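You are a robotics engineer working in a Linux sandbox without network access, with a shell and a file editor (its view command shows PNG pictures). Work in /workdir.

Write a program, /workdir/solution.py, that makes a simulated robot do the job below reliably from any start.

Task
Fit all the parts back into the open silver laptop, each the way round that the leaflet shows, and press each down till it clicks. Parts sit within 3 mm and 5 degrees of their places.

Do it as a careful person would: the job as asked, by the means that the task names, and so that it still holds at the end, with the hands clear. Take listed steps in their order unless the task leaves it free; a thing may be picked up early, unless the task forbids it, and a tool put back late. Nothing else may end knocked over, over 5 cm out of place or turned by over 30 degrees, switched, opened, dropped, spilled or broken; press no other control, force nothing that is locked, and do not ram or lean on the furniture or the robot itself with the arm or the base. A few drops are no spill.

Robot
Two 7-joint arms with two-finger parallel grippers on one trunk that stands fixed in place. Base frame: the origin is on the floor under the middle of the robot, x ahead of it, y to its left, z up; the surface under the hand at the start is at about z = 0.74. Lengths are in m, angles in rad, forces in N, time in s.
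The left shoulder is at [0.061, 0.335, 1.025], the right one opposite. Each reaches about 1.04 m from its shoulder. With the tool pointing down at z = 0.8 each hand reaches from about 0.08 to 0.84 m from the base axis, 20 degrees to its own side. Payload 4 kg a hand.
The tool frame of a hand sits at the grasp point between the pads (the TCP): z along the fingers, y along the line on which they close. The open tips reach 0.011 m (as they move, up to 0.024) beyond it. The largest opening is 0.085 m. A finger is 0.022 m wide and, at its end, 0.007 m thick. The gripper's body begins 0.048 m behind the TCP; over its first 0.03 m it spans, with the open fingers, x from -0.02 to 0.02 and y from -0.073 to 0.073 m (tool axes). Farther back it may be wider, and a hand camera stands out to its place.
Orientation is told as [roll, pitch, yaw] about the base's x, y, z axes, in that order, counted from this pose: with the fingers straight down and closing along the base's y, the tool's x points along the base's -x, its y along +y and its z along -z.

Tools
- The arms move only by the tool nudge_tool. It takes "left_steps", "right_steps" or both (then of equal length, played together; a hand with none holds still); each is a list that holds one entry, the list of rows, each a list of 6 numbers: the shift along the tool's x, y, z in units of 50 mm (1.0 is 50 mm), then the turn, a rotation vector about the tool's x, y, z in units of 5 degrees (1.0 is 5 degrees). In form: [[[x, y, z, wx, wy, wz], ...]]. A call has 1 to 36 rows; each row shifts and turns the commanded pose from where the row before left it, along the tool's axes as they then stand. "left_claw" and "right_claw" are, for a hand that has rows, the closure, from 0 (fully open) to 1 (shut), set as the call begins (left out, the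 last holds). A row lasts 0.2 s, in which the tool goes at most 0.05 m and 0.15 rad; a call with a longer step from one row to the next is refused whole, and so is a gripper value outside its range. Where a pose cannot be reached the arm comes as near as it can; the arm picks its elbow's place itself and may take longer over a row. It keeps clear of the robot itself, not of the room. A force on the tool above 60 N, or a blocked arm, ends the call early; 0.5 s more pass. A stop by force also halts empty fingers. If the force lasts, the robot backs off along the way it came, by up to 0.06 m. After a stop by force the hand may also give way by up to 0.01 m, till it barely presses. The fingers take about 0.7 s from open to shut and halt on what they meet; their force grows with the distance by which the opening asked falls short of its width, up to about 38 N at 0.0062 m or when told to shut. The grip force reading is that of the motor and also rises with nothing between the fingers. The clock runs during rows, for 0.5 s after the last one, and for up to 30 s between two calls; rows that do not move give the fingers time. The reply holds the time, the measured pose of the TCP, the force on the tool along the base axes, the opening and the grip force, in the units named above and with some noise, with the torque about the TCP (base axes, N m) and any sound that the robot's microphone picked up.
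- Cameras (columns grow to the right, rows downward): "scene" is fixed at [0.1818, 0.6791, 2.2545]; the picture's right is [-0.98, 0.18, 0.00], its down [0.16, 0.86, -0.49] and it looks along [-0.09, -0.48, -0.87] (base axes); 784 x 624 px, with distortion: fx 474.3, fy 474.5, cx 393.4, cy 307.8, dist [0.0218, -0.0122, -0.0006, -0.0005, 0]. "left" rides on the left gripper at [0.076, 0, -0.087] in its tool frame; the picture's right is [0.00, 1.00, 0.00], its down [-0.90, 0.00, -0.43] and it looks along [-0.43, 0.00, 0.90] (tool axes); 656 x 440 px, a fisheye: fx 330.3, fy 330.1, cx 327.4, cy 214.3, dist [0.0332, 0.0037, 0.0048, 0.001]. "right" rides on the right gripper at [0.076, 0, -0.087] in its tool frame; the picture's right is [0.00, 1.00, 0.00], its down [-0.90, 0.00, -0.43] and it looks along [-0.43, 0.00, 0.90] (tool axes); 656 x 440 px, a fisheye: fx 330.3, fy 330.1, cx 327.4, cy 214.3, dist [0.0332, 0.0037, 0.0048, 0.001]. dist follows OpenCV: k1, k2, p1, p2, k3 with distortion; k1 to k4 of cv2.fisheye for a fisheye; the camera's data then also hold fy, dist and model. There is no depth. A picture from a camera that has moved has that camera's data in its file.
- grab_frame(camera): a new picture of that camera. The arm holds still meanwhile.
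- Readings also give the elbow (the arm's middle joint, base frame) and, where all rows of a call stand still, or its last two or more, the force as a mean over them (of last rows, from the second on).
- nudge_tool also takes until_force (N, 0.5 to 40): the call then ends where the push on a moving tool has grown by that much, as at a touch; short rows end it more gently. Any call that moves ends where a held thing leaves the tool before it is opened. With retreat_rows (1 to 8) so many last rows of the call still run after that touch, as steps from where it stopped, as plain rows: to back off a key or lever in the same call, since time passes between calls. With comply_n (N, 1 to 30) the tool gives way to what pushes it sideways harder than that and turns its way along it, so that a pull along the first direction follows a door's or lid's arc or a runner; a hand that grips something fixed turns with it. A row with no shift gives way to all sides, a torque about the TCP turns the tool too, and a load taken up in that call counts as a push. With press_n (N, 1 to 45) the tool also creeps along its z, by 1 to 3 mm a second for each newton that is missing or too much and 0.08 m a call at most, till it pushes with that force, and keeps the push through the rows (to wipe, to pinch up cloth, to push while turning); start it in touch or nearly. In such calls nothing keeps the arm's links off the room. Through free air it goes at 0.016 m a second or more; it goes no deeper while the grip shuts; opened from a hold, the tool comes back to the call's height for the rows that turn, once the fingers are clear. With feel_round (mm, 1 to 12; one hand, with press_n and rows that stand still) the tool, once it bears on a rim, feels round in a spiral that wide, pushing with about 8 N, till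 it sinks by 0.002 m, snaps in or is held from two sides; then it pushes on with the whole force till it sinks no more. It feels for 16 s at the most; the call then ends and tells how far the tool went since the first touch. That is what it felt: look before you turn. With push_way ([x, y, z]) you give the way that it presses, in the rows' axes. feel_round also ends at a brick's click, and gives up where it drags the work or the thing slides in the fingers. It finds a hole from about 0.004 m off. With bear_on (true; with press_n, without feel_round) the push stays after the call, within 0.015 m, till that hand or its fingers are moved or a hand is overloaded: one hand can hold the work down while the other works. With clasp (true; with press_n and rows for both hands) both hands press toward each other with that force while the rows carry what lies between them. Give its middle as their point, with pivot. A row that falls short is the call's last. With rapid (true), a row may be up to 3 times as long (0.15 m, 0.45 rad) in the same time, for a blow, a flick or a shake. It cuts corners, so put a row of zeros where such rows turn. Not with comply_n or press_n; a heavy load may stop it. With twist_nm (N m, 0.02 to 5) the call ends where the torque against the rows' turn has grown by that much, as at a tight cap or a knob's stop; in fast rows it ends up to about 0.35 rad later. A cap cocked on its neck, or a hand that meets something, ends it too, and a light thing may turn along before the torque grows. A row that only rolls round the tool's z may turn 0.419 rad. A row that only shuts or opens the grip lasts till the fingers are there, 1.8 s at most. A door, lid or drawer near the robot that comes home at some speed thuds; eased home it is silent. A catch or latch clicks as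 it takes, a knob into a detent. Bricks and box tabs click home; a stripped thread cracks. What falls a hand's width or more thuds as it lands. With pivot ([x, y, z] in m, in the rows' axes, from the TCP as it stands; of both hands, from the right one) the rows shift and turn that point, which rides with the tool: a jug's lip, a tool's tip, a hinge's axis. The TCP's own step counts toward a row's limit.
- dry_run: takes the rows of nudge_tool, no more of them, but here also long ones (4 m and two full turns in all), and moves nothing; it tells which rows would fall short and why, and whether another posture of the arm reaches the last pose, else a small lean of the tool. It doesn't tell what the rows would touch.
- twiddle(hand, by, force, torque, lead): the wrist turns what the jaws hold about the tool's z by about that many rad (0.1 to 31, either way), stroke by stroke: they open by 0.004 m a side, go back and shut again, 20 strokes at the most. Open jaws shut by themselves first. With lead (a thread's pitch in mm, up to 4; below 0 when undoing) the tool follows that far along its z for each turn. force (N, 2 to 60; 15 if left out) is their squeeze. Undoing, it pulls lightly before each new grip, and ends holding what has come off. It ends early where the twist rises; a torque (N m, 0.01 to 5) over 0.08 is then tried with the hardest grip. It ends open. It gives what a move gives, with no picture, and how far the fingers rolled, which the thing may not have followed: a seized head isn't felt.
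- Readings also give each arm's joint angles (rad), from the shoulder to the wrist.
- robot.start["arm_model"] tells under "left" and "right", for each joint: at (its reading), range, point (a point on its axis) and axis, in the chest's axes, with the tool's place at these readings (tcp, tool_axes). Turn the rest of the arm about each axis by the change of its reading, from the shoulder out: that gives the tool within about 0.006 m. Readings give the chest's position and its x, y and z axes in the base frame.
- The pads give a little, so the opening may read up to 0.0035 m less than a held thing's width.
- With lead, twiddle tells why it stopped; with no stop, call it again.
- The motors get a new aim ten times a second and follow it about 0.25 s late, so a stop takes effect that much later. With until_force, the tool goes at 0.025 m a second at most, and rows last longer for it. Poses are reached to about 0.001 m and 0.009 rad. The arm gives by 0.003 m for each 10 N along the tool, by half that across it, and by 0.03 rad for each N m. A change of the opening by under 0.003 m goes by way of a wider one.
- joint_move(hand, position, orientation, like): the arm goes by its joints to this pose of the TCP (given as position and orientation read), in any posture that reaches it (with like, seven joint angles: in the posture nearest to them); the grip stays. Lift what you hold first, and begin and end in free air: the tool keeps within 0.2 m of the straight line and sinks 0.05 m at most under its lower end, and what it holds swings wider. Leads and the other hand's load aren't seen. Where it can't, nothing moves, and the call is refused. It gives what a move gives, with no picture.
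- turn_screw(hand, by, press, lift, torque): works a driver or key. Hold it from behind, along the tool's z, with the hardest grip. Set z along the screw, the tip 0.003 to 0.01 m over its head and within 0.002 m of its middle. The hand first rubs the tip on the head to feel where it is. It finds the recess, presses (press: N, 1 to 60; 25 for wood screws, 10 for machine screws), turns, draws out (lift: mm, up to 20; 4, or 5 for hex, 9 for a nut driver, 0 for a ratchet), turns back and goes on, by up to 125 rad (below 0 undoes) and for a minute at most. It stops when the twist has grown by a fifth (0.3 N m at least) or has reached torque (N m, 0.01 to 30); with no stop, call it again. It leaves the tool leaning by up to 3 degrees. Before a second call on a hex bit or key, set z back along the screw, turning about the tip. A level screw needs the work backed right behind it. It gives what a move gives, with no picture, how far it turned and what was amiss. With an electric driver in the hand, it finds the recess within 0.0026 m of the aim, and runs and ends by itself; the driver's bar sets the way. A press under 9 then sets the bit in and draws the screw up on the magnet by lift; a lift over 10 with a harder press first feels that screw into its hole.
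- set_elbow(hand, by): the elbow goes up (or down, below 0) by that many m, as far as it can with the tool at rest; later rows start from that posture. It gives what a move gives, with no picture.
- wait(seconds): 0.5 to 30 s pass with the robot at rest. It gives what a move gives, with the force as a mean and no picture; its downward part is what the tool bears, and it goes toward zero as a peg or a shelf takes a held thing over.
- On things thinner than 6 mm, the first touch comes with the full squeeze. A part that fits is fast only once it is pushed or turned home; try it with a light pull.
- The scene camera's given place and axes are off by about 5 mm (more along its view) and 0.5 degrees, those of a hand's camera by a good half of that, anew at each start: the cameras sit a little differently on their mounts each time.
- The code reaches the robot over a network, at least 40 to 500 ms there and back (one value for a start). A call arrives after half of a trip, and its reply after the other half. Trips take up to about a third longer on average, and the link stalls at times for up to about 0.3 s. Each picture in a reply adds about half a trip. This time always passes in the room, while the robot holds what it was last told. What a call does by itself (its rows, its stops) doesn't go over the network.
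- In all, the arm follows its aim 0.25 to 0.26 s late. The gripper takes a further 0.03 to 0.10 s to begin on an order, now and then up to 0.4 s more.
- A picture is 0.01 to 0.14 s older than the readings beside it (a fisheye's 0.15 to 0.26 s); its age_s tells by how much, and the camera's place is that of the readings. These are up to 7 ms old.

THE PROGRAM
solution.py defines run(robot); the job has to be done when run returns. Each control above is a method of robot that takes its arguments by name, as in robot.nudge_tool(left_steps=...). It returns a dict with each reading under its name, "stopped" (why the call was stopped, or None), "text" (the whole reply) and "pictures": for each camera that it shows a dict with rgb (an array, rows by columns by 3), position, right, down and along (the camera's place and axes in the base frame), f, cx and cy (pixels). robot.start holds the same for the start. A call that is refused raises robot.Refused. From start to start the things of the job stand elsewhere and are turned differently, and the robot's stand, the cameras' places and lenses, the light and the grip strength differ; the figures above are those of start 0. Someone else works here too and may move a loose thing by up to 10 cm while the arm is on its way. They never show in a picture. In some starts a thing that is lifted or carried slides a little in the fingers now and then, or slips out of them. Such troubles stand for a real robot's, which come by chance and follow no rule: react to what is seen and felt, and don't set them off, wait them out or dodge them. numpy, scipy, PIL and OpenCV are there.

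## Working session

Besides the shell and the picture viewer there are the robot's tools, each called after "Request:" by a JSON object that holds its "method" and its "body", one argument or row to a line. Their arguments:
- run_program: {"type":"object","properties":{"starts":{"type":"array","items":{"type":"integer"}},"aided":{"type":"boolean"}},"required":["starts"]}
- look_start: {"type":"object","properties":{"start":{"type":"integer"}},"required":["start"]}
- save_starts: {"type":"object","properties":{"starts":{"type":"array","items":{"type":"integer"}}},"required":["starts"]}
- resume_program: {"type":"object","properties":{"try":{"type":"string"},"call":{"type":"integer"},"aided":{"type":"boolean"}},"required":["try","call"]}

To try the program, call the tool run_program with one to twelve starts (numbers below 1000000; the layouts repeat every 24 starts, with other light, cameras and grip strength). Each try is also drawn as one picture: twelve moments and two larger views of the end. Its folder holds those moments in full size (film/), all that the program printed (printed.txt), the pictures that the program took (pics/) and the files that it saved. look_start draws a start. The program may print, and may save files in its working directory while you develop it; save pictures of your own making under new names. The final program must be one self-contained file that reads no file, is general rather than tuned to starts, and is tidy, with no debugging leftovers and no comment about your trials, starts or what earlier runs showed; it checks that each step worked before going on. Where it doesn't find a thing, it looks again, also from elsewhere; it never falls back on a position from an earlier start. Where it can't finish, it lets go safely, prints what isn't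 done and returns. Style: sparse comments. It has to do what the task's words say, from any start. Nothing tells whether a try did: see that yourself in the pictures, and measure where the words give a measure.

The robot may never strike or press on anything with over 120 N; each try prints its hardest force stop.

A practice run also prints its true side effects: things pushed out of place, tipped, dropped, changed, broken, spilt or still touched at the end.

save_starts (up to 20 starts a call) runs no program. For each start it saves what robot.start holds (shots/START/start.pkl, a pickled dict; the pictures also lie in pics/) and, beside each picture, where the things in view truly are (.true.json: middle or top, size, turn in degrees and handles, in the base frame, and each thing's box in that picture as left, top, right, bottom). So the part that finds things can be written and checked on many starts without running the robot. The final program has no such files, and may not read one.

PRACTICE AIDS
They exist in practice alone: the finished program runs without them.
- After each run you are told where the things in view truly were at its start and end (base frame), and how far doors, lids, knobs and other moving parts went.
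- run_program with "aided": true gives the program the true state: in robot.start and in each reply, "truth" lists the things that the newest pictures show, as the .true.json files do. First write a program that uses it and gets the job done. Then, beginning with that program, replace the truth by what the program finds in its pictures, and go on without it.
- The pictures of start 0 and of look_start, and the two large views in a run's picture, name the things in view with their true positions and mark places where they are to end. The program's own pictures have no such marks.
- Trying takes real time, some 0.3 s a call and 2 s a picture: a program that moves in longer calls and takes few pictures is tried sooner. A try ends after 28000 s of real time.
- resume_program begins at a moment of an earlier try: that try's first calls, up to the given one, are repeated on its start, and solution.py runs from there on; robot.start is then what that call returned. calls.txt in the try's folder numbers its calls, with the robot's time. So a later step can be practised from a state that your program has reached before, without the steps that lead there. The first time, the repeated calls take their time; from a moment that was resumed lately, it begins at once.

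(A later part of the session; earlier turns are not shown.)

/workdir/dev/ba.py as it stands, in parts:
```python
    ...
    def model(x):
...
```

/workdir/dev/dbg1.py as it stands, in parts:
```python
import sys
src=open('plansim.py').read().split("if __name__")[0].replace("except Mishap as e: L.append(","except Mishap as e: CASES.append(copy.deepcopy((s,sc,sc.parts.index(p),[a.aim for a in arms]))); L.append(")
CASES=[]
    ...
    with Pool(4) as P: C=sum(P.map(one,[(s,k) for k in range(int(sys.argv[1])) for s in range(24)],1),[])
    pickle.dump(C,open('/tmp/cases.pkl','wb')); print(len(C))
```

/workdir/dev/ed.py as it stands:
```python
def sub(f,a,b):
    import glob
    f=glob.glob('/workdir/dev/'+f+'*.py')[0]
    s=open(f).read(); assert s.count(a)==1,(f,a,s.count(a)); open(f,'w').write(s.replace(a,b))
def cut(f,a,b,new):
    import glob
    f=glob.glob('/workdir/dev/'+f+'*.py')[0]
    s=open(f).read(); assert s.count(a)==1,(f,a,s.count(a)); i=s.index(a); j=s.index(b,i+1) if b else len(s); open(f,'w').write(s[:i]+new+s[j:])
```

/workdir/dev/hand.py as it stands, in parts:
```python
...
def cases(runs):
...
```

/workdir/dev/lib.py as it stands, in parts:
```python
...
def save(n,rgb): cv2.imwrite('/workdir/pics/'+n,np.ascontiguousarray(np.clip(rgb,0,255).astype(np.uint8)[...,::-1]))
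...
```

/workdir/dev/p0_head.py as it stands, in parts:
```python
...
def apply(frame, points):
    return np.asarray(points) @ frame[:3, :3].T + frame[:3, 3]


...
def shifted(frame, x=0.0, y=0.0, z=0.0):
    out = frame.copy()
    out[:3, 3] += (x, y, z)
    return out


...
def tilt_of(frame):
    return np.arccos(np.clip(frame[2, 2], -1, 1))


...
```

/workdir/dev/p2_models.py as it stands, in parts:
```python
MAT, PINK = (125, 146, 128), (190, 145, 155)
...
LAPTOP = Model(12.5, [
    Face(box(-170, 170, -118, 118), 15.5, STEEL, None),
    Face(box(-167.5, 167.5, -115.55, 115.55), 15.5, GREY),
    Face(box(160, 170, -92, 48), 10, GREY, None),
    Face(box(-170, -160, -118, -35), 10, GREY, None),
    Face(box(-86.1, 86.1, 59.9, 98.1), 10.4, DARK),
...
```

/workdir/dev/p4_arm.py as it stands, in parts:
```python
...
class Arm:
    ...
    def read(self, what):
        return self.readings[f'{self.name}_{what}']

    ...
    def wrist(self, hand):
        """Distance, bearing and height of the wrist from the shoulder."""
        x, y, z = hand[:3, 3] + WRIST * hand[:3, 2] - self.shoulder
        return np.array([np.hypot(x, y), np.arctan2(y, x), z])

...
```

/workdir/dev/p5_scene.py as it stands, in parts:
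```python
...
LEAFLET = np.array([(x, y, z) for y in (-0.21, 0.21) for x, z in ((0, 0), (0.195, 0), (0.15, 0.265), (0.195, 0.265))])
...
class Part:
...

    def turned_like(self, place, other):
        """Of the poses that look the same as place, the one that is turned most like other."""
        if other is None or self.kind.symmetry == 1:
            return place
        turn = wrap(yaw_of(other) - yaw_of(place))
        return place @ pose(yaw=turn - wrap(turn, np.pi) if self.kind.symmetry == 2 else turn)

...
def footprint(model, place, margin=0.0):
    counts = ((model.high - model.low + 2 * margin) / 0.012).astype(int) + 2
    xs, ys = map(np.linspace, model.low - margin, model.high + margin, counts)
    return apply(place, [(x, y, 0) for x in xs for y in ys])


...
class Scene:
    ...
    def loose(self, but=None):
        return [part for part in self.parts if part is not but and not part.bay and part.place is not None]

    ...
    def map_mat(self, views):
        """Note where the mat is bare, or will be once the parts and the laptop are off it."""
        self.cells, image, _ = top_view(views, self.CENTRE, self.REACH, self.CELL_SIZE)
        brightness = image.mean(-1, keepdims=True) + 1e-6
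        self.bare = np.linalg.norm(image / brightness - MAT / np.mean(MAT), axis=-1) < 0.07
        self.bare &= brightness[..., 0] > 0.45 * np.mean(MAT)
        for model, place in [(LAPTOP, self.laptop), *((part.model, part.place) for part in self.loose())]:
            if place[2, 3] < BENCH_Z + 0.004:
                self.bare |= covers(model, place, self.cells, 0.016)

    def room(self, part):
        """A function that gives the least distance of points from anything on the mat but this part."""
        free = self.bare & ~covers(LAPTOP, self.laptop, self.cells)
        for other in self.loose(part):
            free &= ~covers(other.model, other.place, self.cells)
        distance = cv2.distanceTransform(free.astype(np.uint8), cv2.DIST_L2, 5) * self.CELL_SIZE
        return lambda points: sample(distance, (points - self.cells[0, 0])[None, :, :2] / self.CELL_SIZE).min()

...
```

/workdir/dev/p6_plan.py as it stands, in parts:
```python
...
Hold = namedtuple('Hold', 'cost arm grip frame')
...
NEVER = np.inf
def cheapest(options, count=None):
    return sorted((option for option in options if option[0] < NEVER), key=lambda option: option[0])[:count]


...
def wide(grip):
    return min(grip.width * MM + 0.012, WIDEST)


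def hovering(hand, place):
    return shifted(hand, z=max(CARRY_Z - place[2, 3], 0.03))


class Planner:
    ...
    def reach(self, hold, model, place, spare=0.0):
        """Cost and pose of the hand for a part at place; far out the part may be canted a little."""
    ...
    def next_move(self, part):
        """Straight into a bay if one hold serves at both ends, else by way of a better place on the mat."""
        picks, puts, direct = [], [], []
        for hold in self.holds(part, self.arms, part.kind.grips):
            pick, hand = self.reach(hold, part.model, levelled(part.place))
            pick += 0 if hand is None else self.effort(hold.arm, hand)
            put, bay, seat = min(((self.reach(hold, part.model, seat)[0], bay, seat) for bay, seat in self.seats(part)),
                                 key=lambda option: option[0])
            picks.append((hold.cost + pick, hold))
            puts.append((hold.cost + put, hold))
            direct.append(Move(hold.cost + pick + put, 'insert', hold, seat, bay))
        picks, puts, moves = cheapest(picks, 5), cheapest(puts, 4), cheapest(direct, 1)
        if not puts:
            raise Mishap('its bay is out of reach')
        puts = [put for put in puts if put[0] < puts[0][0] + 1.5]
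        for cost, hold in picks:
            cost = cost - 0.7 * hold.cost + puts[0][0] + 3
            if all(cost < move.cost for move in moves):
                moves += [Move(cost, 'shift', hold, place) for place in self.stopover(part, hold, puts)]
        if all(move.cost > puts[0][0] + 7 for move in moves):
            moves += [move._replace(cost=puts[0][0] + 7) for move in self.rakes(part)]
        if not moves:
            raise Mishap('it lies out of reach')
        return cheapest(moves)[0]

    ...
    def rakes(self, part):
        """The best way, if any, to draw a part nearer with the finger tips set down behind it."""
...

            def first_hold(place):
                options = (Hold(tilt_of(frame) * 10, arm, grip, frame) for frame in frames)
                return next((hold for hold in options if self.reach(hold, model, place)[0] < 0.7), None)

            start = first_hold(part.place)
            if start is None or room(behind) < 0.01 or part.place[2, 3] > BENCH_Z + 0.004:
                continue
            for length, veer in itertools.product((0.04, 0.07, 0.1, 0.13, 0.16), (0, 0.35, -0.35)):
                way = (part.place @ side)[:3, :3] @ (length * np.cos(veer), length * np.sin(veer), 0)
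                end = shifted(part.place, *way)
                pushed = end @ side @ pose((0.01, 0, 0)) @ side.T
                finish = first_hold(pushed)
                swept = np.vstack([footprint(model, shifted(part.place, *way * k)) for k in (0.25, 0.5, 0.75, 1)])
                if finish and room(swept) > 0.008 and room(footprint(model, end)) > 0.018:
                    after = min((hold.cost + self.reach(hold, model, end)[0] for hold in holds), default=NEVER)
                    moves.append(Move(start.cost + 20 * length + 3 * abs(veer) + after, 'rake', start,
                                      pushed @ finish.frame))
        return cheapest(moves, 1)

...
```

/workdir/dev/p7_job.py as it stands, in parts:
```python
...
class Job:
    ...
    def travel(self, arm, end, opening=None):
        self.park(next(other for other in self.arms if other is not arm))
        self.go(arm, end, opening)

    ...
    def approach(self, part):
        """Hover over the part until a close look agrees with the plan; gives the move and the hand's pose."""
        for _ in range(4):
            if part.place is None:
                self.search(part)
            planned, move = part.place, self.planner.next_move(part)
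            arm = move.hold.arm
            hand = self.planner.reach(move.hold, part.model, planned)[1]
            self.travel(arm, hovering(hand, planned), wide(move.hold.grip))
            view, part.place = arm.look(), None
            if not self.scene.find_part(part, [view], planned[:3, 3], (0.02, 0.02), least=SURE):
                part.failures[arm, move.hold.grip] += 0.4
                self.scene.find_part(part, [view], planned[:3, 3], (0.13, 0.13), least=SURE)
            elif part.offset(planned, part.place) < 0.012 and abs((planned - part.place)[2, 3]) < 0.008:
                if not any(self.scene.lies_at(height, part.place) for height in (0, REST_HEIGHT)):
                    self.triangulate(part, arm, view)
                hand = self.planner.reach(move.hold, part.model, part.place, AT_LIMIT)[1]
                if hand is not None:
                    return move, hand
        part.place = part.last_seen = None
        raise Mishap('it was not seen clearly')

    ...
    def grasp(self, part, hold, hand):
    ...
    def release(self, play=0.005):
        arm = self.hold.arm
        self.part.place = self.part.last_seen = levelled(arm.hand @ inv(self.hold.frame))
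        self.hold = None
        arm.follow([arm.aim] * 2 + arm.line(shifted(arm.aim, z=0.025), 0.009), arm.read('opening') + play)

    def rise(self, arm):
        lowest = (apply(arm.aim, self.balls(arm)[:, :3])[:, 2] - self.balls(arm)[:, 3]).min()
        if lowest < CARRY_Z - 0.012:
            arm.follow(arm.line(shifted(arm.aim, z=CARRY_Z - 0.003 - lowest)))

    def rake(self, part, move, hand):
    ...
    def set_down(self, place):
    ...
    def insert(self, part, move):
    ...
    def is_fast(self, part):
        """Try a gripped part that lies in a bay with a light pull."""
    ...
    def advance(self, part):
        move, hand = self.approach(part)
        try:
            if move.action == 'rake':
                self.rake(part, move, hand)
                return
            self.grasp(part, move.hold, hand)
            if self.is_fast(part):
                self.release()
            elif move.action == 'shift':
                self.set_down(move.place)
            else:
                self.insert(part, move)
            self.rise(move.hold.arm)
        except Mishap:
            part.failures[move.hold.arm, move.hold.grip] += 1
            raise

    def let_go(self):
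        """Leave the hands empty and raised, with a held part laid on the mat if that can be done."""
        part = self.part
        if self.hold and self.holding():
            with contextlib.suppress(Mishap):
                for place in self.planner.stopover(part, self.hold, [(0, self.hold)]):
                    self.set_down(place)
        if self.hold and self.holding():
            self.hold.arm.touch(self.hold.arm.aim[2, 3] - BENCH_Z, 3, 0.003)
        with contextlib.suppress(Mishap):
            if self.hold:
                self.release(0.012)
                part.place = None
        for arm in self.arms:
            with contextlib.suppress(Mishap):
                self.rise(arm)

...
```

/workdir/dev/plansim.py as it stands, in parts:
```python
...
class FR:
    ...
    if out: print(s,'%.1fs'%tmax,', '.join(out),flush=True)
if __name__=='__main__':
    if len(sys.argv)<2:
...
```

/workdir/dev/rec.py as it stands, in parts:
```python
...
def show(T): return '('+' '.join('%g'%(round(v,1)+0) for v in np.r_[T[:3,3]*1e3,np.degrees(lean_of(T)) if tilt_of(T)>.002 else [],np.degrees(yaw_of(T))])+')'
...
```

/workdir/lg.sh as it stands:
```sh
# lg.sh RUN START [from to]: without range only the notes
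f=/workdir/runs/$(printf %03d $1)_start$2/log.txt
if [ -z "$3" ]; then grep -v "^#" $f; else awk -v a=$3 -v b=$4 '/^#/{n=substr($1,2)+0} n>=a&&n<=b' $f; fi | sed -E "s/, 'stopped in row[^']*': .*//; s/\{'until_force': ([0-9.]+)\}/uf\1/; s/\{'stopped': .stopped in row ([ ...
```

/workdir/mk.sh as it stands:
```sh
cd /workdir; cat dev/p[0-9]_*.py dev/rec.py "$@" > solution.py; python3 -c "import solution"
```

```bash
cd /workdir/dev && cat > dbg2.py <<'P'
exec(open('plansim.py').read().split("if __name__")[0])
C=pickle.load(open('/tmp/cases.pkl','rb')); ims=[]
for s,sc,i,aims in C:
    r=FR(s); arms=[Arm(r,n,r.start) for n in('left','right')]
    for a,m in zip(arms,aims): a.aim=m
    pl=Planner(sc,arms); p=sc.parts[i]
    im=cv2.resize(np.repeat((sc.bare*np.uint8(120)+40)[...,None],3,2),None,fx=2,fy=2,interpolation=0)
    def px(P): return ((P-sc.cells[0,0])[:,:2]/sc.CELL_SIZE*2).astype(np.int32)
    def dr(P,c): cv2.polylines(im,[cv2.convexHull(px(P))],True,c,1)
    dr(apply(sc.laptop,LAPTOP.corners),(0,0,255)); dr(apply(sc.leaflet,LEAFLET),(255,255,255))
    for q in sc.loose(): dr(apply(q.place,q.model.corners),(255,0,0) if q is p else (0,255,0))
    try:
        t0=time.time(); m=pl.next_move(p); print(s,m.action,m.hold.arm.name,show(m.hold.frame),show(m.place),'%.1f'%(time.time()-t0))
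    except Mishap as e: print(s,e)
    im=np.ascontiguousarray(im[::-1]); cv2.putText(im,str(s),(5,20),0,.7,(255,255,0)); ims.append(im)
while len(ims)%4: ims.append(ims[0]*0)
save('a.png',np.vstack([np.hstack(ims[k:k+4]) for k in range(0,len(ims),4)]))
P
python3 dbg2.py
```

```text
21 it lies out of reach
15 it lies out of reach
18 it lies out of reach
22 it lies out of reach
22 it lies out of reach
15 it lies out of reach
16 it lies out of reach
20 it lies out of reach
```

View /workdir/pics/a.png

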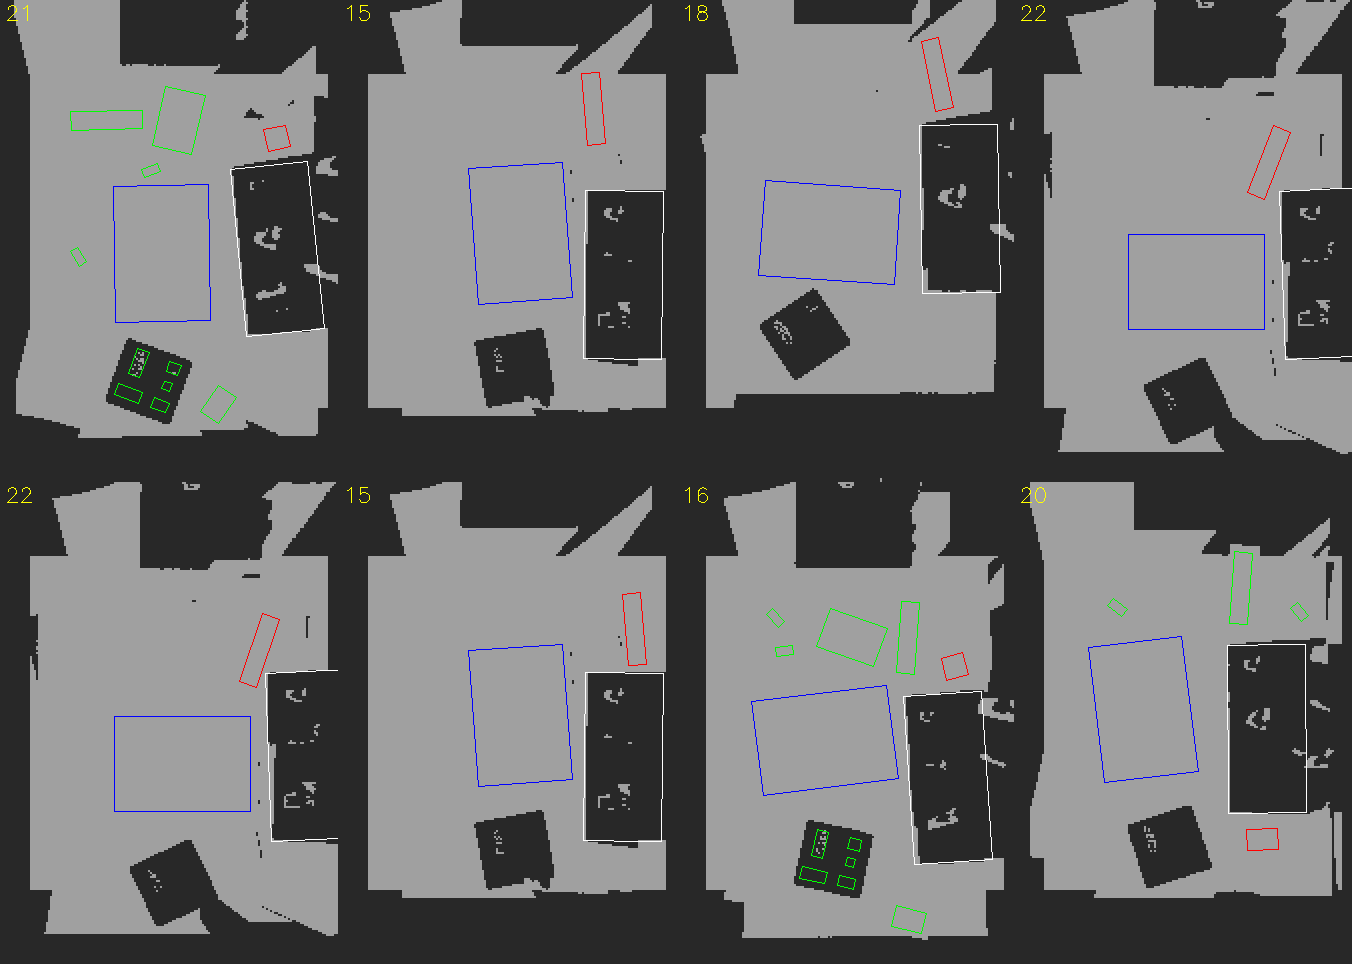

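```bash
cd /workdir/dev && python3 - <<'P'
from ed import *
sub('p6','''            def first_hold(place):
                options = (Hold(tilt_of(frame) * 10, arm, grip, frame) for frame in frames)
                return next((hold for hold in options if self.reach(hold, model, place)[0] < 0.7), None)

            start = first_hold(part.place)
''','''            def best_hold(place):
                options = (Hold(tilt_of(frame) * 10, arm, grip, frame) for frame in frames)
                options = (hold._replace(cost=hold.cost + self.reach(hold, model, place)[0]) for hold in options)
                return next(iter(cheapest(options)), None)

            start = best_hold(part.place)
''')
sub('p6','''                finish = first_hold(pushed)
                swept = np.vstack([footprint(model, shifted(part.place, *way * k)) for k in (0.25, 0.5, 0.75, 1)])
                if finish and room(swept) > 0.008 and room(footprint(model, end)) > 0.018:
                    after = min((hold.cost + self.reach(hold, model, end)[0] for hold in holds), default=NEVER)
''','''                swept = np.vstack([footprint(model, shifted(part.place, *way * k)) for k in (0.25, 0.5, 0.75, 1)])
                if room(swept) > 0.008 and room(footprint(model, end)) > 0.018 and (finish := best_hold(pushed)):
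                    gain = arm.wrist(part.place)[0] - arm.wrist(end)[0]
                    after = min(40 - 100 * gain if gain > 0.03 else NEVER,
                                *(hold.cost + self.reach(hold, model, end)[0] for hold in holds))
''')
sub('p6','''        if all(move.cost > puts[0][0] + 7 for move in moves):
            moves += [move._replace(cost=puts[0][0] + 7) for move in self.rakes(part)]
''','''        if all(move.cost > puts[0][0] + 7 for move in moves):
            moves += [move._replace(cost=puts[0][0] + max(7, move.cost - 10)) for move in self.rakes(part)]
''')
P
python3 dbg2.py; time python3 plansim.py | grep -E " r[LR]|!!" | cut -c1-230
```

```text
21 it lies out of reach
15 it lies out of reach
18 it lies out of reach
22 rake left [  0.    42.6   22.43   0.    20.   -90.  ] [783.56 211.26 760.37   0.     4.   158.95] 0.3
22 it lies out of reach
15 it lies out of reach
16 rake left [ 42.53  -0.    29.52   0.    32.   180.  ] [ 870.25  156.53  769.72    0.     24.   -165.47] 0.2
20 it lies out of reach
2 0.4s batt rL40+1(0.18) iL0
6 0.4s spea rL32r12(0.08) iL12, batt iL8+3
12 0.4s spea iL0r2, batt rL28(0.12) iL0
15 0.4s spea sL0 iR4, batt rL20(0.05) sL12 iL-4
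real	1m13.762s
user	1m11.542s
sys	0m1.674s
```

```bash
cd /workdir/dev && python3 - <<'P'
from ed import *
sub('p6','max(7, move.cost - 10)','max(7, move.cost - 4)')
sub('p5','''        self.bare = np.linalg.norm(image / brightness - MAT / np.mean(MAT), axis=-1) < 0.07
        self.bare &= brightness[..., 0] > 0.45 * np.mean(MAT)
''','''        green = np.linalg.norm(image / brightness - MAT / np.mean(MAT), axis=-1) < 0.07
        green &= brightness[..., 0] > 0.45 * np.mean(MAT)
        self.bare = cv2.morphologyEx(green.astype(np.uint8), cv2.MORPH_CLOSE, np.ones((3, 3))) > 0
''')
sub('p7','''            self.travel(arm, hovering(hand, planned), wide(move.hold.grip))
            view, part.place''','''            with part.trying(move.hold):
                self.travel(arm, hovering(hand, planned), wide(move.hold.grip))
            view, part.place''')
cut('p7','''        try:
            if move.action == 'rake':''','''
    def let_go''','''        with part.trying(move.hold):
            if move.action == 'rake':
                self.rake(part, move, hand)
                return
            self.grasp(part, move.hold, hand)
            if self.is_fast(part):
                self.release()
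            elif move.action == 'shift':
                self.set_down(move.place)
            else:
                self.insert(part, move)
            self.rise(move.hold.arm)
''')
sub('p5','''    def turned_like(self''','''    @contextlib.contextmanager
    def trying(self, hold):
        """Count a mishap against the hold, so that another one is preferred next time."""
        try:
            yield
        except Mishap:
            self.failures[hold.arm, hold.grip] += 1
            raise

    def turned_like(self''')
P
time python3 plansim.py | grep -E " r[LR]|!!|^2 |^12 |^15 " | cut -c1-230; sh ../mk.sh
```

```text
2 0.4s batt rL40+1(0.18) iL0
12 0.3s spea iL0r2, batt rL28(0.12) iL0
15 0.4s spea sL0 iR4, batt rL20(0.05) sL12 iL-4
real	1m10.983s
user	1m9.266s
sys	0m1.435s
```

Request:
{"method": "run_program", "body": {
  "starts": [52,58,59,61,62,64,66,50]
}}

```text
start 52: the program ran to its end; ended at 463 s after 195 calls; force stops 0; side effects: none; picture: runs/016_start52/film.png
truly, at the start (base frame, m): silver laptop middle [0.641, 0.055, 0.75], turned -87.0 degrees; blower fan middle [0.412, -0.004, 0.745], turned -85.0 degrees; copper heat pipe middle [0.611, 0.405, 0.744], turned -75.0 degrees; laptop ram board middle [0.548, -0.219, 0.756], turned -116.0 degrees; wifi module middle [0.634, -0.241, 0.756], turned -116.0 degrees; yellow clock cell middle [0.613, -0.284, 0.757], turned -116.0 degrees; slim disk middle [0.759, -0.307, 0.744], turned -64.0 degrees; blue port board middle [0.515, -0.292, 0.758], turned -116.0 degrees; charging board middle [0.591, -0.329, 0.76], turned -116.0 degrees; flat battery middle [0.795, 0.42, 0.745], turned -40.0 degrees; laptop speaker middle [0.32, 0.374, 0.745], turned 131.0 degrees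; laptop speaker middle [0.436, 0.258, 0.745], turned 45.0 degrees; pink parts rest middle [0.569, -0.265, 0.747], turned -116.0 degrees; black video plug middle [0.625, -0.515, 0.745], turned -90.0 degrees; power module middle [0.543, 0.562, 0.766], turned -90.0 degrees
truly, at the end (base frame, m): silver laptop middle [0.641, 0.055, 0.75], turned -87.0 degrees; blower fan middle [0.56, 0.163, 0.756], turned -87.0 degrees; copper heat pipe middle [0.585, 0.141, 0.759], turned -87.0 degrees; laptop ram board middle [0.666, 0.094, 0.759], turned -87.0 degrees; wifi module middle [0.582, 0.006, 0.757], turned -87.0 degrees; yellow clock cell middle [0.582, -0.04, 0.756], turned 94.0 degrees; slim disk middle [0.653, -0.024, 0.756], turned -87.0 degrees; blue port board middle [0.592, -0.094, 0.758], turned -87.0 degrees; charging board middle [0.668, -0.093, 0.76], turned -88.0 degrees; flat battery middle [0.72, 0.059, 0.756], turned -87.0 degrees; laptop speaker middle [0.734, -0.073, 0.756], turned -88.0 degrees; laptop speaker middle [0.721, 0.191, 0.756], turned -88.0 degrees; finned heat sink middle [0.543, 0.64, 0.763], turned -90.0 degrees; power module middle [0.543, 0.562, 0.766], turned -90.0 degrees; cooler fan middle [0.523, 0.738, 0.753], turned -90.0 degrees; processor middle [0.603, 0.75, 0.756], turned -90.0 degrees
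speaker: the fingers did not close on it as they should
All parts have clicked home.

start 58: the program ran to its end; ended at 505 s after 176 calls; force stops 0; side effects: none; picture: runs/016_start58/film.png
truly, at the start (base frame, m): silver laptop middle [0.54, -0.03, 0.75], turned 171.0 degrees; blower fan middle [0.376, 0.209, 0.745], turned 15.0 degrees; copper heat pipe middle [0.577, 0.236, 0.744], turned 64.0 degrees; laptop ram board middle [0.571, -0.263, 0.756], turned -110.0 degrees; wifi module middle [0.657, -0.276, 0.756], turned -110.0 degrees; yellow clock cell middle [0.641, -0.321, 0.757], turned -110.0 degrees; slim disk middle [0.763, -0.248, 0.744], turned -5.0 degrees; blue port board middle [0.545, -0.339, 0.758], turned -110.0 degrees; charging board middle [0.624, -0.368, 0.76], turned -110.0 degrees; flat battery middle [0.708, 0.398, 0.745], turned 5.0 degrees; laptop speaker middle [0.456, 0.222, 0.745], turned 50.0 degrees; laptop speaker middle [0.703, 0.187, 0.745], turned -145.0 degrees; pink parts rest middle [0.595, -0.307, 0.747], turned -110.0 degrees; black video plug middle [0.625, -0.565, 0.745], turned -90.0 degrees
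truly, at the end (base frame, m): silver laptop middle [0.54, -0.031, 0.75], turned 172.0 degrees; blower fan middle [0.662, 0.028, 0.756], turned 172.0 degrees; copper heat pipe middle [0.635, 0.008, 0.759], turned 171.0 degrees; laptop ram board middle [0.574, -0.062, 0.759], turned 172.0 degrees; wifi module middle [0.504, 0.038, 0.757], turned 172.0 degrees; yellow clock cell middle [0.459, 0.046, 0.756], turned 2.0 degrees; slim disk middle [0.46, -0.027, 0.756], turned 171.0 degrees; blue port board middle [0.403, 0.047, 0.758], turned 171.0 degrees; charging board middle [0.39, -0.028, 0.76], turned 172.0 degrees; flat battery middle [0.528, -0.109, 0.756], turned 172.0 degrees; laptop speaker middle [0.658, -0.135, 0.756], turned -8.0 degrees; laptop speaker middle [0.397, -0.096, 0.756], turned 172.0 degrees; cooler fan middle [0.523, 0.688, 0.753], turned -90.0 degrees; finned heat sink middle [0.543, 0.59, 0.763], turned -90.0 degrees; power module middle [0.543, 0.512, 0.766], turned -90.0 degrees; processor middle [0.603, 0.7, 0.756], turned -90.0 degrees
All parts have clicked home.

start 59: the program ran to its end; ended at 532 s after 203 calls; force stops 0; side effects: none; picture: runs/016_start59/film.png
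truly, at the start (base frame, m): silver laptop middle [0.638, -0.025, 0.75], turned -90.0 degrees; blower fan middle [0.671, 0.243, 0.745], turned 22.0 degrees; copper heat pipe middle [0.334, 0.136, 0.744], turned -78.0 degrees; laptop ram board middle [0.483, -0.29, 0.756], turned -101.0 degrees; wifi module middle [0.571, -0.289, 0.756], turned -101.0 degrees; yellow clock cell middle [0.562, -0.336, 0.757], turned -101.0 degrees; slim disk middle [0.688, -0.345, 0.744], turned -123.0 degrees; blue port board middle [0.47, -0.369, 0.758], turned -101.0 degrees; charging board middle [0.552, -0.385, 0.76], turned -101.0 degrees; flat battery middle [0.822, 0.304, 0.745], turned -48.0 degrees; laptop speaker middle [0.425, 0.282, 0.745], turned 58.0 degrees; laptop speaker middle [0.493, 0.347, 0.745], turned 4.0 degrees; pink parts rest middle [0.514, -0.329, 0.747], turned -101.0 degrees; power module middle [0.543, 0.462, 0.766], turned -90.0 degrees; red ram stick middle [0.685, 0.458, 0.763], turned -90.0 degrees
truly, at the end (base frame, m): silver laptop middle [0.637, -0.025, 0.75], turned -90.0 degrees; blower fan middle [0.561, 0.087, 0.756], turned -90.0 degrees; copper heat pipe middle [0.585, 0.064, 0.759], turned -90.0 degrees; laptop ram board middle [0.663, 0.013, 0.759], turned -90.0 degrees; wifi module middle [0.575, -0.071, 0.757], turned -89.0 degrees; yellow clock cell middle [0.574, -0.117, 0.756], turned 121.0 degrees; slim disk middle [0.646, -0.105, 0.756], turned -90.0 degrees; blue port board middle [0.582, -0.172, 0.758], turned -90.0 degrees; charging board middle [0.658, -0.174, 0.76], turned -91.0 degrees; flat battery middle [0.716, -0.025, 0.756], turned -90.0 degrees; laptop speaker middle [0.724, -0.157, 0.756], turned -90.0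 degrees; finned heat sink middle [0.543, 0.54, 0.763], turned -90.0 degrees; power module middle [0.543, 0.462, 0.766], turned -90.0 degrees; processor middle [0.603, 0.65, 0.756], turned -90.0 degrees; black video plug middle [0.625, -0.615, 0.745], turned -90.0 degrees; card rack middle [0.623, 0.562, 0.747], turned -90.0 degrees
heat pipe: it was not seen clearly
All parts have clicked home.

start 61: the program ran to its end; ended at 468 s after 200 calls; force stops 0; side effects: none; picture: runs/016_start61/film.png
truly, at the start (base frame, m): silver laptop middle [0.626, 0.035, 0.75], turned -81.0 degrees; blower fan middle [0.468, 0.3, 0.745], turned -164.0 degrees; copper heat pipe middle [0.648, 0.375, 0.744], turned -93.0 degrees; laptop ram board middle [0.611, -0.243, 0.756], turned -111.0 degrees; wifi module middle [0.697, -0.258, 0.756], turned -111.0 degrees; yellow clock cell middle [0.68, -0.302, 0.757], turned -111.0 degrees; slim disk middle [0.299, -0.104, 0.744], turned 173.0 degrees; blue port board middle [0.584, -0.319, 0.758], turned -111.0 degrees; charging board middle [0.662, -0.349, 0.76], turned -111.0 degrees; flat battery middle [0.844, 0.377, 0.745], turned -56.0 degrees; laptop speaker middle [0.443, 0.381, 0.745], turned -164.0 degrees; laptop speaker middle [0.369, 0.137, 0.745], turned 36.0 degrees; pink parts rest middle [0.635, -0.287, 0.747], turned -111.0 degrees
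truly, at the end (base frame, m): silver laptop middle [0.626, 0.035, 0.75], turned -81.0 degrees; blower fan middle [0.533, 0.134, 0.756], turned -81.0 degrees; copper heat pipe middle [0.56, 0.115, 0.759], turned -81.0 degrees; laptop ram board middle [0.645, 0.077, 0.759], turned -80.0 degrees; wifi module middle [0.572, -0.02, 0.757], turned -81.0 degrees; yellow clock cell middle [0.577, -0.066, 0.756], turned 108.0 degrees; slim disk middle [0.646, -0.042, 0.756], turned -81.0 degrees; blue port board middle [0.594, -0.119, 0.758], turned -81.0 degrees; charging board middle [0.669, -0.108, 0.76], turned -81.0 degrees; flat battery middle [0.704, 0.048, 0.756], turned -81.0 degrees; laptop speaker middle [0.732, -0.081, 0.756], turned 99.0 degrees; laptop speaker middle [0.689, 0.179, 0.756], turned -81.0 degrees; cooler fan middle [0.523, 0.688, 0.753], turned -90.0 degrees; finned heat sink middle [0.543, 0.59, 0.763], turned -90.0 degrees; card rack middle [0.623, 0.612, 0.747], turned -90.0 degrees; black video plug middle [0.625, -0.565, 0.745], turned -90.0 degrees
All parts have clicked home.

start 62: the program ran to its end; ended at 512 s after 215 calls; force stops 0; side effects: none; picture: runs/016_start62/film.png
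truly, at the start (base frame, m): silver laptop middle [0.594, -0.088, 0.75], turned 91.0 degrees; blower fan middle [0.487, 0.148, 0.745], turned -140.0 degrees; copper heat pipe middle [0.654, 0.217, 0.744], turned -82.0 degrees; laptop ram board middle [0.547, -0.391, 0.756], turned -59.0 degrees; wifi module middle [0.611, -0.331, 0.756], turned -59.0 degrees; yellow clock cell middle [0.636, -0.372, 0.757], turned -59.0 degrees; slim disk middle [0.796, -0.401, 0.744], turned -67.0 degrees; blue port board middle [0.59, -0.458, 0.758], turned -59.0 degrees; charging board middle [0.662, -0.414, 0.76], turned -59.0 degrees; flat battery middle [0.688, 0.345, 0.745], turned 0.0 degrees; laptop speaker middle [0.781, 0.089, 0.745], turned -100.0 degrees; laptop speaker middle [0.54, 0.289, 0.745], turned -118.0 degrees; pink parts rest middle [0.596, -0.398, 0.747], turned -59.0 degrees; power module middle [0.593, 0.412, 0.766], turned -90.0 degrees; red ram stick middle [0.735, 0.408, 0.763], turned -90.0 degrees; finned heat sink middle [0.593, 0.49, 0.763], turned -90.0 degrees
truly, at the end (base frame, m): silver laptop middle [0.594, -0.088, 0.75], turned 91.0 degrees; blower fan middle [0.671, -0.199, 0.756], turned 91.0 degrees; copper heat pipe middle [0.647, -0.176, 0.759], turned 91.0 degrees; laptop ram board middle [0.568, -0.126, 0.759], turned 91.0 degrees; wifi module middle [0.655, -0.041, 0.757], turned 91.0 degrees; yellow clock cell middle [0.657, 0.005, 0.756], turned -27.0 degrees; slim disk middle [0.585, -0.008, 0.756], turned 91.0 degrees; blue port board middle [0.648, 0.06, 0.758], turned 91.0 degrees; charging board middle [0.572, 0.061, 0.76], turned 91.0 degrees; flat battery middle [0.515, -0.089, 0.756], turned 91.0 degrees; laptop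 speaker middle [0.506, 0.043, 0.756], turned -90.0 degrees; laptop speaker middle [0.509, -0.221, 0.756], turned -89.0 degrees; cooler fan middle [0.573, 0.588, 0.753], turned -90.0 degrees; finned heat sink middle [0.593, 0.49, 0.763], turned -90.0 degrees; power module middle [0.593, 0.412, 0.766], turned -90.0 degrees; pink parts rest middle [0.596, -0.398, 0.747], turned -59.0 degrees
fan: the fingers did not close on it as they should
fan: stopped in row 18 (right hand): the held thing left the tool; the commanded pose is now the measured one
port board: its place cannot be reached with this hold
port board: stopped in row 3 (right hand): the held thing left the tool; the commanded pose is now the measured one
All parts have clicked home.

start 64: the program ran to its end; ended at 405 s after 176 calls; force stops 0; side effects: none; picture: runs/016_start64/film.png
truly, at the start (base frame, m): silver laptop middle [0.552, -0.041, 0.75], turned 7.0 degrees; blower fan middle [0.924, 0.175, 0.745], turned -1.0 degrees; copper heat pipe middle [0.62, 0.216, 0.744], turned 161.0 degrees; laptop ram board middle [0.54, -0.3, 0.756], turned -103.0 degrees; wifi module middle [0.627, -0.301, 0.756], turned -103.0 degrees; yellow clock cell middle [0.617, -0.347, 0.757], turned -103.0 degrees; slim disk middle [0.762, -0.489, 0.744], turned 166.0 degrees; blue port board middle [0.524, -0.378, 0.758], turned -103.0 degrees; charging board middle [0.606, -0.396, 0.76], turned -103.0 degrees; flat battery middle [0.76, 0.216, 0.745], turned -94.0 degrees; laptop speaker middle [0.429, 0.266, 0.745], turned 133.0 degrees; laptop speaker middle [0.451, 0.182, 0.745], turned 6.0 degrees; pink parts rest middle [0.57, -0.339, 0.747], turned -103.0 degrees
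truly, at the end (base frame, m): silver laptop middle [0.552, -0.041, 0.75], turned 7.0 degrees; blower fan middle [0.451, -0.131, 0.756], turned 7.0 degrees; copper heat pipe middle [0.471, -0.104, 0.759], turned 8.0 degrees; laptop ram board middle [0.511, -0.02, 0.759], turned 8.0 degrees; wifi module middle [0.606, -0.096, 0.757], turned 8.0 degrees; yellow clock cell middle [0.652, -0.092, 0.756], turned -157.0 degrees; slim disk middle [0.631, -0.023, 0.756], turned 7.0 degrees; blue port board middle [0.705, -0.077, 0.758], turned 7.0 degrees; charging board middle [0.697, -0.002, 0.76], turned 7.0 degrees; flat battery middle [0.542, 0.037, 0.756], turned 7.0 degrees; laptop speaker middle [0.41, 0.027, 0.756], turned -173.0 degrees; laptop speaker middle [0.672, 0.061, 0.756], turned 7.0 degrees; black video plug middle [0.625, -0.665, 0.745], turned -90.0 degrees; card rack middle [0.623, 0.512, 0.747], turned -90.0 degrees
All parts have clicked home.

start 66: the program ran to its end; ended at 466 s after 194 calls; force stops 0; side effects: none; picture: runs/016_start66/film.png
truly, at the start (base frame, m): silver laptop middle [0.564, 0.023, 0.75], turned 176.0 degrees; blower fan middle [0.579, 0.226, 0.745], turned -86.0 degrees; copper heat pipe middle [0.603, 0.394, 0.744], turned -73.0 degrees; laptop ram board middle [0.448, -0.229, 0.756], turned -56.0 degrees; wifi module middle [0.51, -0.166, 0.756], turned -56.0 degrees; yellow clock cell middle [0.536, -0.206, 0.757], turned -56.0 degrees; slim disk middle [0.767, -0.236, 0.744], turned -24.0 degrees; blue port board middle [0.494, -0.295, 0.758], turned -56.0 degrees; charging board middle [0.564, -0.248, 0.76], turned -56.0 degrees; flat battery middle [0.742, 0.391, 0.745],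 turned -86.0 degrees; laptop speaker middle [0.447, 0.286, 0.745], turned 61.0 degrees; laptop speaker middle [0.855, 0.371, 0.745], turned 147.0 degrees; pink parts rest middle [0.498, -0.235, 0.747], turned -56.0 degrees; power module middle [0.543, 0.562, 0.766], turned -90.0 degrees
truly, at the end (base frame, m): silver laptop middle [0.564, 0.023, 0.75], turned 176.0 degrees; blower fan middle [0.681, 0.09, 0.756], turned 175.0 degrees; copper heat pipe middle [0.656, 0.068, 0.759], turned 175.0 degrees; laptop ram board middle [0.6, -0.006, 0.759], turned 175.0 degrees; wifi module middle [0.523, 0.088, 0.757], turned 176.0 degrees; yellow clock cell middle [0.477, 0.094, 0.756], turned 74.0 degrees; slim disk middle [0.484, 0.021, 0.756], turned 176.0 degrees; blue port board middle [0.422, 0.09, 0.758], turned 175.0 degrees; charging board middle [0.414, 0.014, 0.76], turned 175.0 degrees; flat battery middle [0.558, -0.056, 0.756], turned 176.0 degrees; laptop speaker middle [0.426, -0.053, 0.756], turned 175.0 degrees; laptop speaker middle [0.689, -0.073, 0.756], turned 175.0 degrees; finned heat sink middle [0.543, 0.64, 0.763], turned -90.0 degrees; cooler fan middle [0.523, 0.738, 0.753], turned -90.0 degrees; processor middle [0.603, 0.75, 0.756], turned -90.0 degrees; card rack middle [0.623, 0.662, 0.747], turned -90.0 degrees
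heat pipe: it slipped out of the fingers
battery: stopped in row 1 (left hand): the held thing left the tool; the commanded pose is now the measured one
All parts have clicked home.

start 50: the program ran to its end; ended at 453 s after 188 calls; force stops 0; side effects: none; picture: runs/016_start50/film.png
truly, at the start (base frame, m): silver laptop middle [0.506, -0.139, 0.75], turned -1.0 degrees; blower fan middle [0.449, 0.117, 0.745], turned 39.0 degrees; copper heat pipe middle [0.689, 0.134, 0.744], turned -65.0 degrees; laptop ram board middle [0.49, -0.347, 0.756], turned -109.0 degrees; wifi module middle [0.577, -0.358, 0.756], turned -109.0 degrees; yellow clock cell middle [0.561, -0.404, 0.757], turned -109.0 degrees; slim disk middle [0.685, -0.329, 0.744], turned 123.0 degrees; blue port board middle [0.465, -0.423, 0.758], turned -109.0 degrees; charging board middle [0.545, -0.451, 0.76], turned -109.0 degrees; flat battery middle [0.89, 0.124, 0.745], turned 104.0 degrees; laptop speaker middle [0.431, 0.03, 0.745], turned -171.0 degrees; laptop speaker middle [0.513, 0.245, 0.745], turned -107.0 degrees; pink parts rest middle [0.515, -0.389, 0.747], turned -109.0 degrees; power module middle [0.543, 0.312, 0.766], turned -90.0 degrees; red ram stick middle [0.685, 0.308, 0.763], turned -90.0 degrees; finned heat sink middle [0.543, 0.39, 0.763], turned -90.0 degrees
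truly, at the end (base frame, m): silver laptop middle [0.505, -0.139, 0.75], turned -1.0 degrees; blower fan middle [0.392, -0.214, 0.756], turned -1.0 degrees; copper heat pipe middle [0.416, -0.19, 0.759], turned -1.0 degrees; laptop ram board middle [0.468, -0.113, 0.759], turned -1.0 degrees; wifi module middle [0.551, -0.202, 0.757], turned 0.0 degrees; yellow clock cell middle [0.597, -0.204, 0.756], turned -171.0 degrees; slim disk middle [0.586, -0.132, 0.756], turned -1.0 degrees; blue port board middle [0.652, -0.197, 0.758], turned -1.0 degrees; charging board middle [0.655, -0.121, 0.76], turned 0.0 degrees; flat battery middle [0.507, -0.06, 0.756], turned -1.0 degrees; laptop speaker middle [0.375, -0.051, 0.756], turned 180.0 degrees; laptop speaker middle [0.639, -0.055, 0.756], turned 179.0 degrees; pink parts rest middle [0.515, -0.389, 0.747], turned -109.0 degrees; processor middle [0.603, 0.5, 0.756], turned -90.0 degrees; finned heat sink middle [0.543, 0.39, 0.763], turned -90.0 degrees; black video plug middle [0.625, -0.765, 0.745], turned -90.0 degrees
speaker: stopped in row 16 (left hand): the held thing left the tool; the commanded pose is now the measured one
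All parts have clicked home.
```

```bash
cd /workdir && sh lg.sh 16 59 | sed -n '/install fan/,/install heat/p' | head -30; echo; sh lg.sh 16 62 | sed -n '/prepare/,/install fan/p;/install charg/,/install port/p' | head -50; python3 dev/st.py 16
```

```text
  install fan done at call 33 t=106.0
  == heat pipe shift right cost 8.1 w=8 frame (-3.2 34 29 0 -16 0) to (330 -300 740 -101.4)
  see heat pipe r=0.02 0.39 (203.5 -556.4 754 76.7) 
  see heat pipe r=0.13 0.70 (87.2 -626.5 754 125.7) 
  == heat pipe insert right cost 4.5 w=8 frame (-0.7 34 27.6 0 4 180) to (585.3 63.4 754.6 -89.6)
  see heat pipe r=0.02 0.60 (63.3 -648.9 756 0.5 1.5 126.8) 
  see heat pipe r=0.13 0.62 (-37.4 -710.3 752.8 1.2 -0.7 62.8) 
  see heat pipe r=0.28 0.66 (-68.2 -737.4 754 37.7) 
  == heat pipe insert right cost 6.0 w=8 frame (0 34 26.9 180) to (585.3 63.4 754.6 -89.6)
  see heat pipe r=0.02 0.56 (-45.1 -726.1 740 -144.7) 
  see heat pipe r=0.13 0.67 (-115 -818.2 740 129.8) 
  == heat pipe insert right cost 7.8 w=8 frame (0 34 26.9 180) to (585.3 63.4 754.6 -89.6)
  see heat pipe r=0.02 0.64 (-140.9 -842.1 754 -142.5) 
  see heat pipe r=0.13 0.61 (-221.9 -938.7 754 38.8) 
  !! advance it was not seen clearly
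  fit_laptop 0.92 (639 -25.1 740 -90.2)
  see heat pipe r=0.42 0.85 (334.3 134.9 740 -78) 
  == heat pipe insert left cost 0.5 w=8 frame (0 34 26.9 180) to (587.3 63.6 754.6 -90.2)
  see heat pipe r=0.02 0.93 (333.6 135.3 740 -78) 
  grasp w=0.0083 (0.3 34 26.3 180)
  check_hold 0.99 0.99 (0.6 34.3 26 0.2 -0.7 179.8) -> (585.5 65.2 792.4 0.1 -1 -90) 
  fit_laptop 0.90 (637.5 -24.8 740 -89.8)
  lower clicks 2 (0.1 0.2 0.3 0.3 0.1 0.2)
  install heat pipe done at call 67 t=207.5

  prepare leaflet (831.4 -90.2 740 -4.3)
  == fan insert right cost 0.6 w=56 frame (0 0 23.7 90) to (670.5 -199.3 750.7 90.3)
  see fan r=0.02 1.01 (487.3 147.6 740 -139.6) 
  !! grasp the fingers did not close on it as they should
  == fan insert right cost 0.7 w=56 frame (0 0 23.7 0) to (670.5 -199.3 750.7 90.3)
  see fan r=0.02 0.00 False 
  see fan r=0.13 1.01 (586.6 148.8 740 -137.2) 
  == fan insert right cost 0.7 w=56 frame (0 0 23.7 0) to (670.5 -199.3 750.7 90.3)
  see fan r=0.02 0.94 (586.5 148.8 740 -137.3) 
  grasp w=0.0561 (0.2 0 23.6 0)
  !! advance stopped in row 18 (right hand): the held thing left the tool
  see fan r=0.28 0.94 (666.7 -93.5 756.2 -2.5 -2.7 130.4) 
  == fan insert right cost 1.0 w=56 frame (0 0 23.7 180) to (670.5 -199.3 750.7 90.3)
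  see fan r=0.02 0.95 (666.5 -92.5 756.8 -2.5 -2.3 130) 
  triangulate 0.98 (666.6 -92.5 756.6 -2.8 -2.2 130)
  grasp w=0.056 (-0.3 0 24.1 180)
  check_hold 1.00 1.00 (-0.2 0.3 24.4 -180) -> (671.5 -199 792.4 90.6) 
  fit_laptop 0.93 (594.1 -87.6 740 90.8)
  lower clicks 1 (0.2 0.2 0.9 0 0.1 -0.1)
  install fan done at call 58 t=151.8
  install charging board done at call 126 t=304.7
  == port board insert right cost 0.7 w=36 frame (6.5 0 26 0) to (648.3 59.9 753.6 90.8)
  see port board r=0.02 0.95 (589.9 -457.4 754 -58.6) 
  grasp w=0.0362 (6.7 0 25.8 0)
  check_hold 0.68 1.00 (9.8 -0.3 28.3 0.2 7.9 -0.1) -> (646.7 61.1 788.5 -0.2 -7.9 91.1) 
  fit_laptop 0.96 (593.9 -87.3 740 90.9)
  !! advance its place cannot be reached with this hold
  == port board insert right cost 2.1 w=36 frame (6.5 0 26 0) to (647.6 60.6 753.6 90.9)
  see port board r=0.02 0.95 (420 -449.8 740 -58.7) 
  grasp w=0.0358 (6.9 0 26.5 0)
  !! advance stopped in row 3 (right hand): the held thing left the tool
  see port board r=0.28 0.98 (418.9 -447.2 740 -58.3) 
  == port board insert right cost 2.4 w=36 frame (6.5 0 26 180) to (647.6 60.6 753.6 90.9)
  see port board r=0.02 0.81 (419.3 -447.4 740 -58.8) 
  grasp w=0.0359 (6.4 0 26.3 180)
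  check_hold 1.00 1.00 (6.3 0.3 26.3 -180) -> (648 59.8 794.3 0.2 -0.1 90.6) 
  fit_laptop 0.97 (593.8 -88.4 740 90.7)
  lower clicks 6 (1.2 0.1 0.5 0 -0.2 -0.1)
  install port board done at call 155 t=374.8
50 survey 0.76char24 close 0.34batt164 hand 0.88heat45 lap 0.8617 cal 0.85 insp 0.83 F (5, 'batt178')
52 survey 0.8wifi23 close 0.0spea143,0.74char88 hand 0.87batt180 lap 0.87fan31 cal 0.92 insp 0.87 F (3, 'wifi82')
58 survey 0.79wifi23 close 0.66wifi85,0.72wifi83,0.73char98 hand 0.73heat48 lap 0.91fan33 cal 0.89 insp 0.8 F (3, 'spea139')
59 survey 0.69heat23 close 0.39heat36,0.56heat43,0.58char111 hand 0.88batt190 lap 0.76batt190 cal 0.92 insp 0.83 F (5, 'heat65')
61 survey 0.83wifi23 close 0.56wifi86,0.62wifi82,0.63char102 hand 0.73heat44 lap 0.916 cal 0.89 insp 0.84 F (6, 'heat46')
62 survey 0.88spea23 close 0.0fan32 hand 0.68port133 lap 0.88batt202 cal 0.92 insp 0.91 F (3, 'port154') port154:1.2/0.5
64 survey 0.82wifi23 close 0.72char100 hand 0.83batt163 lap 0.79batt163 cal 0.88 insp 0.87 F (2, 'wifi97')
66 survey 0.69spea25,0.74wifi25 close 0.77heat52 hand 0.7heat60 lap 0.85fan33 cal 0.9 insp 0.85 F (3, 'char117')
```

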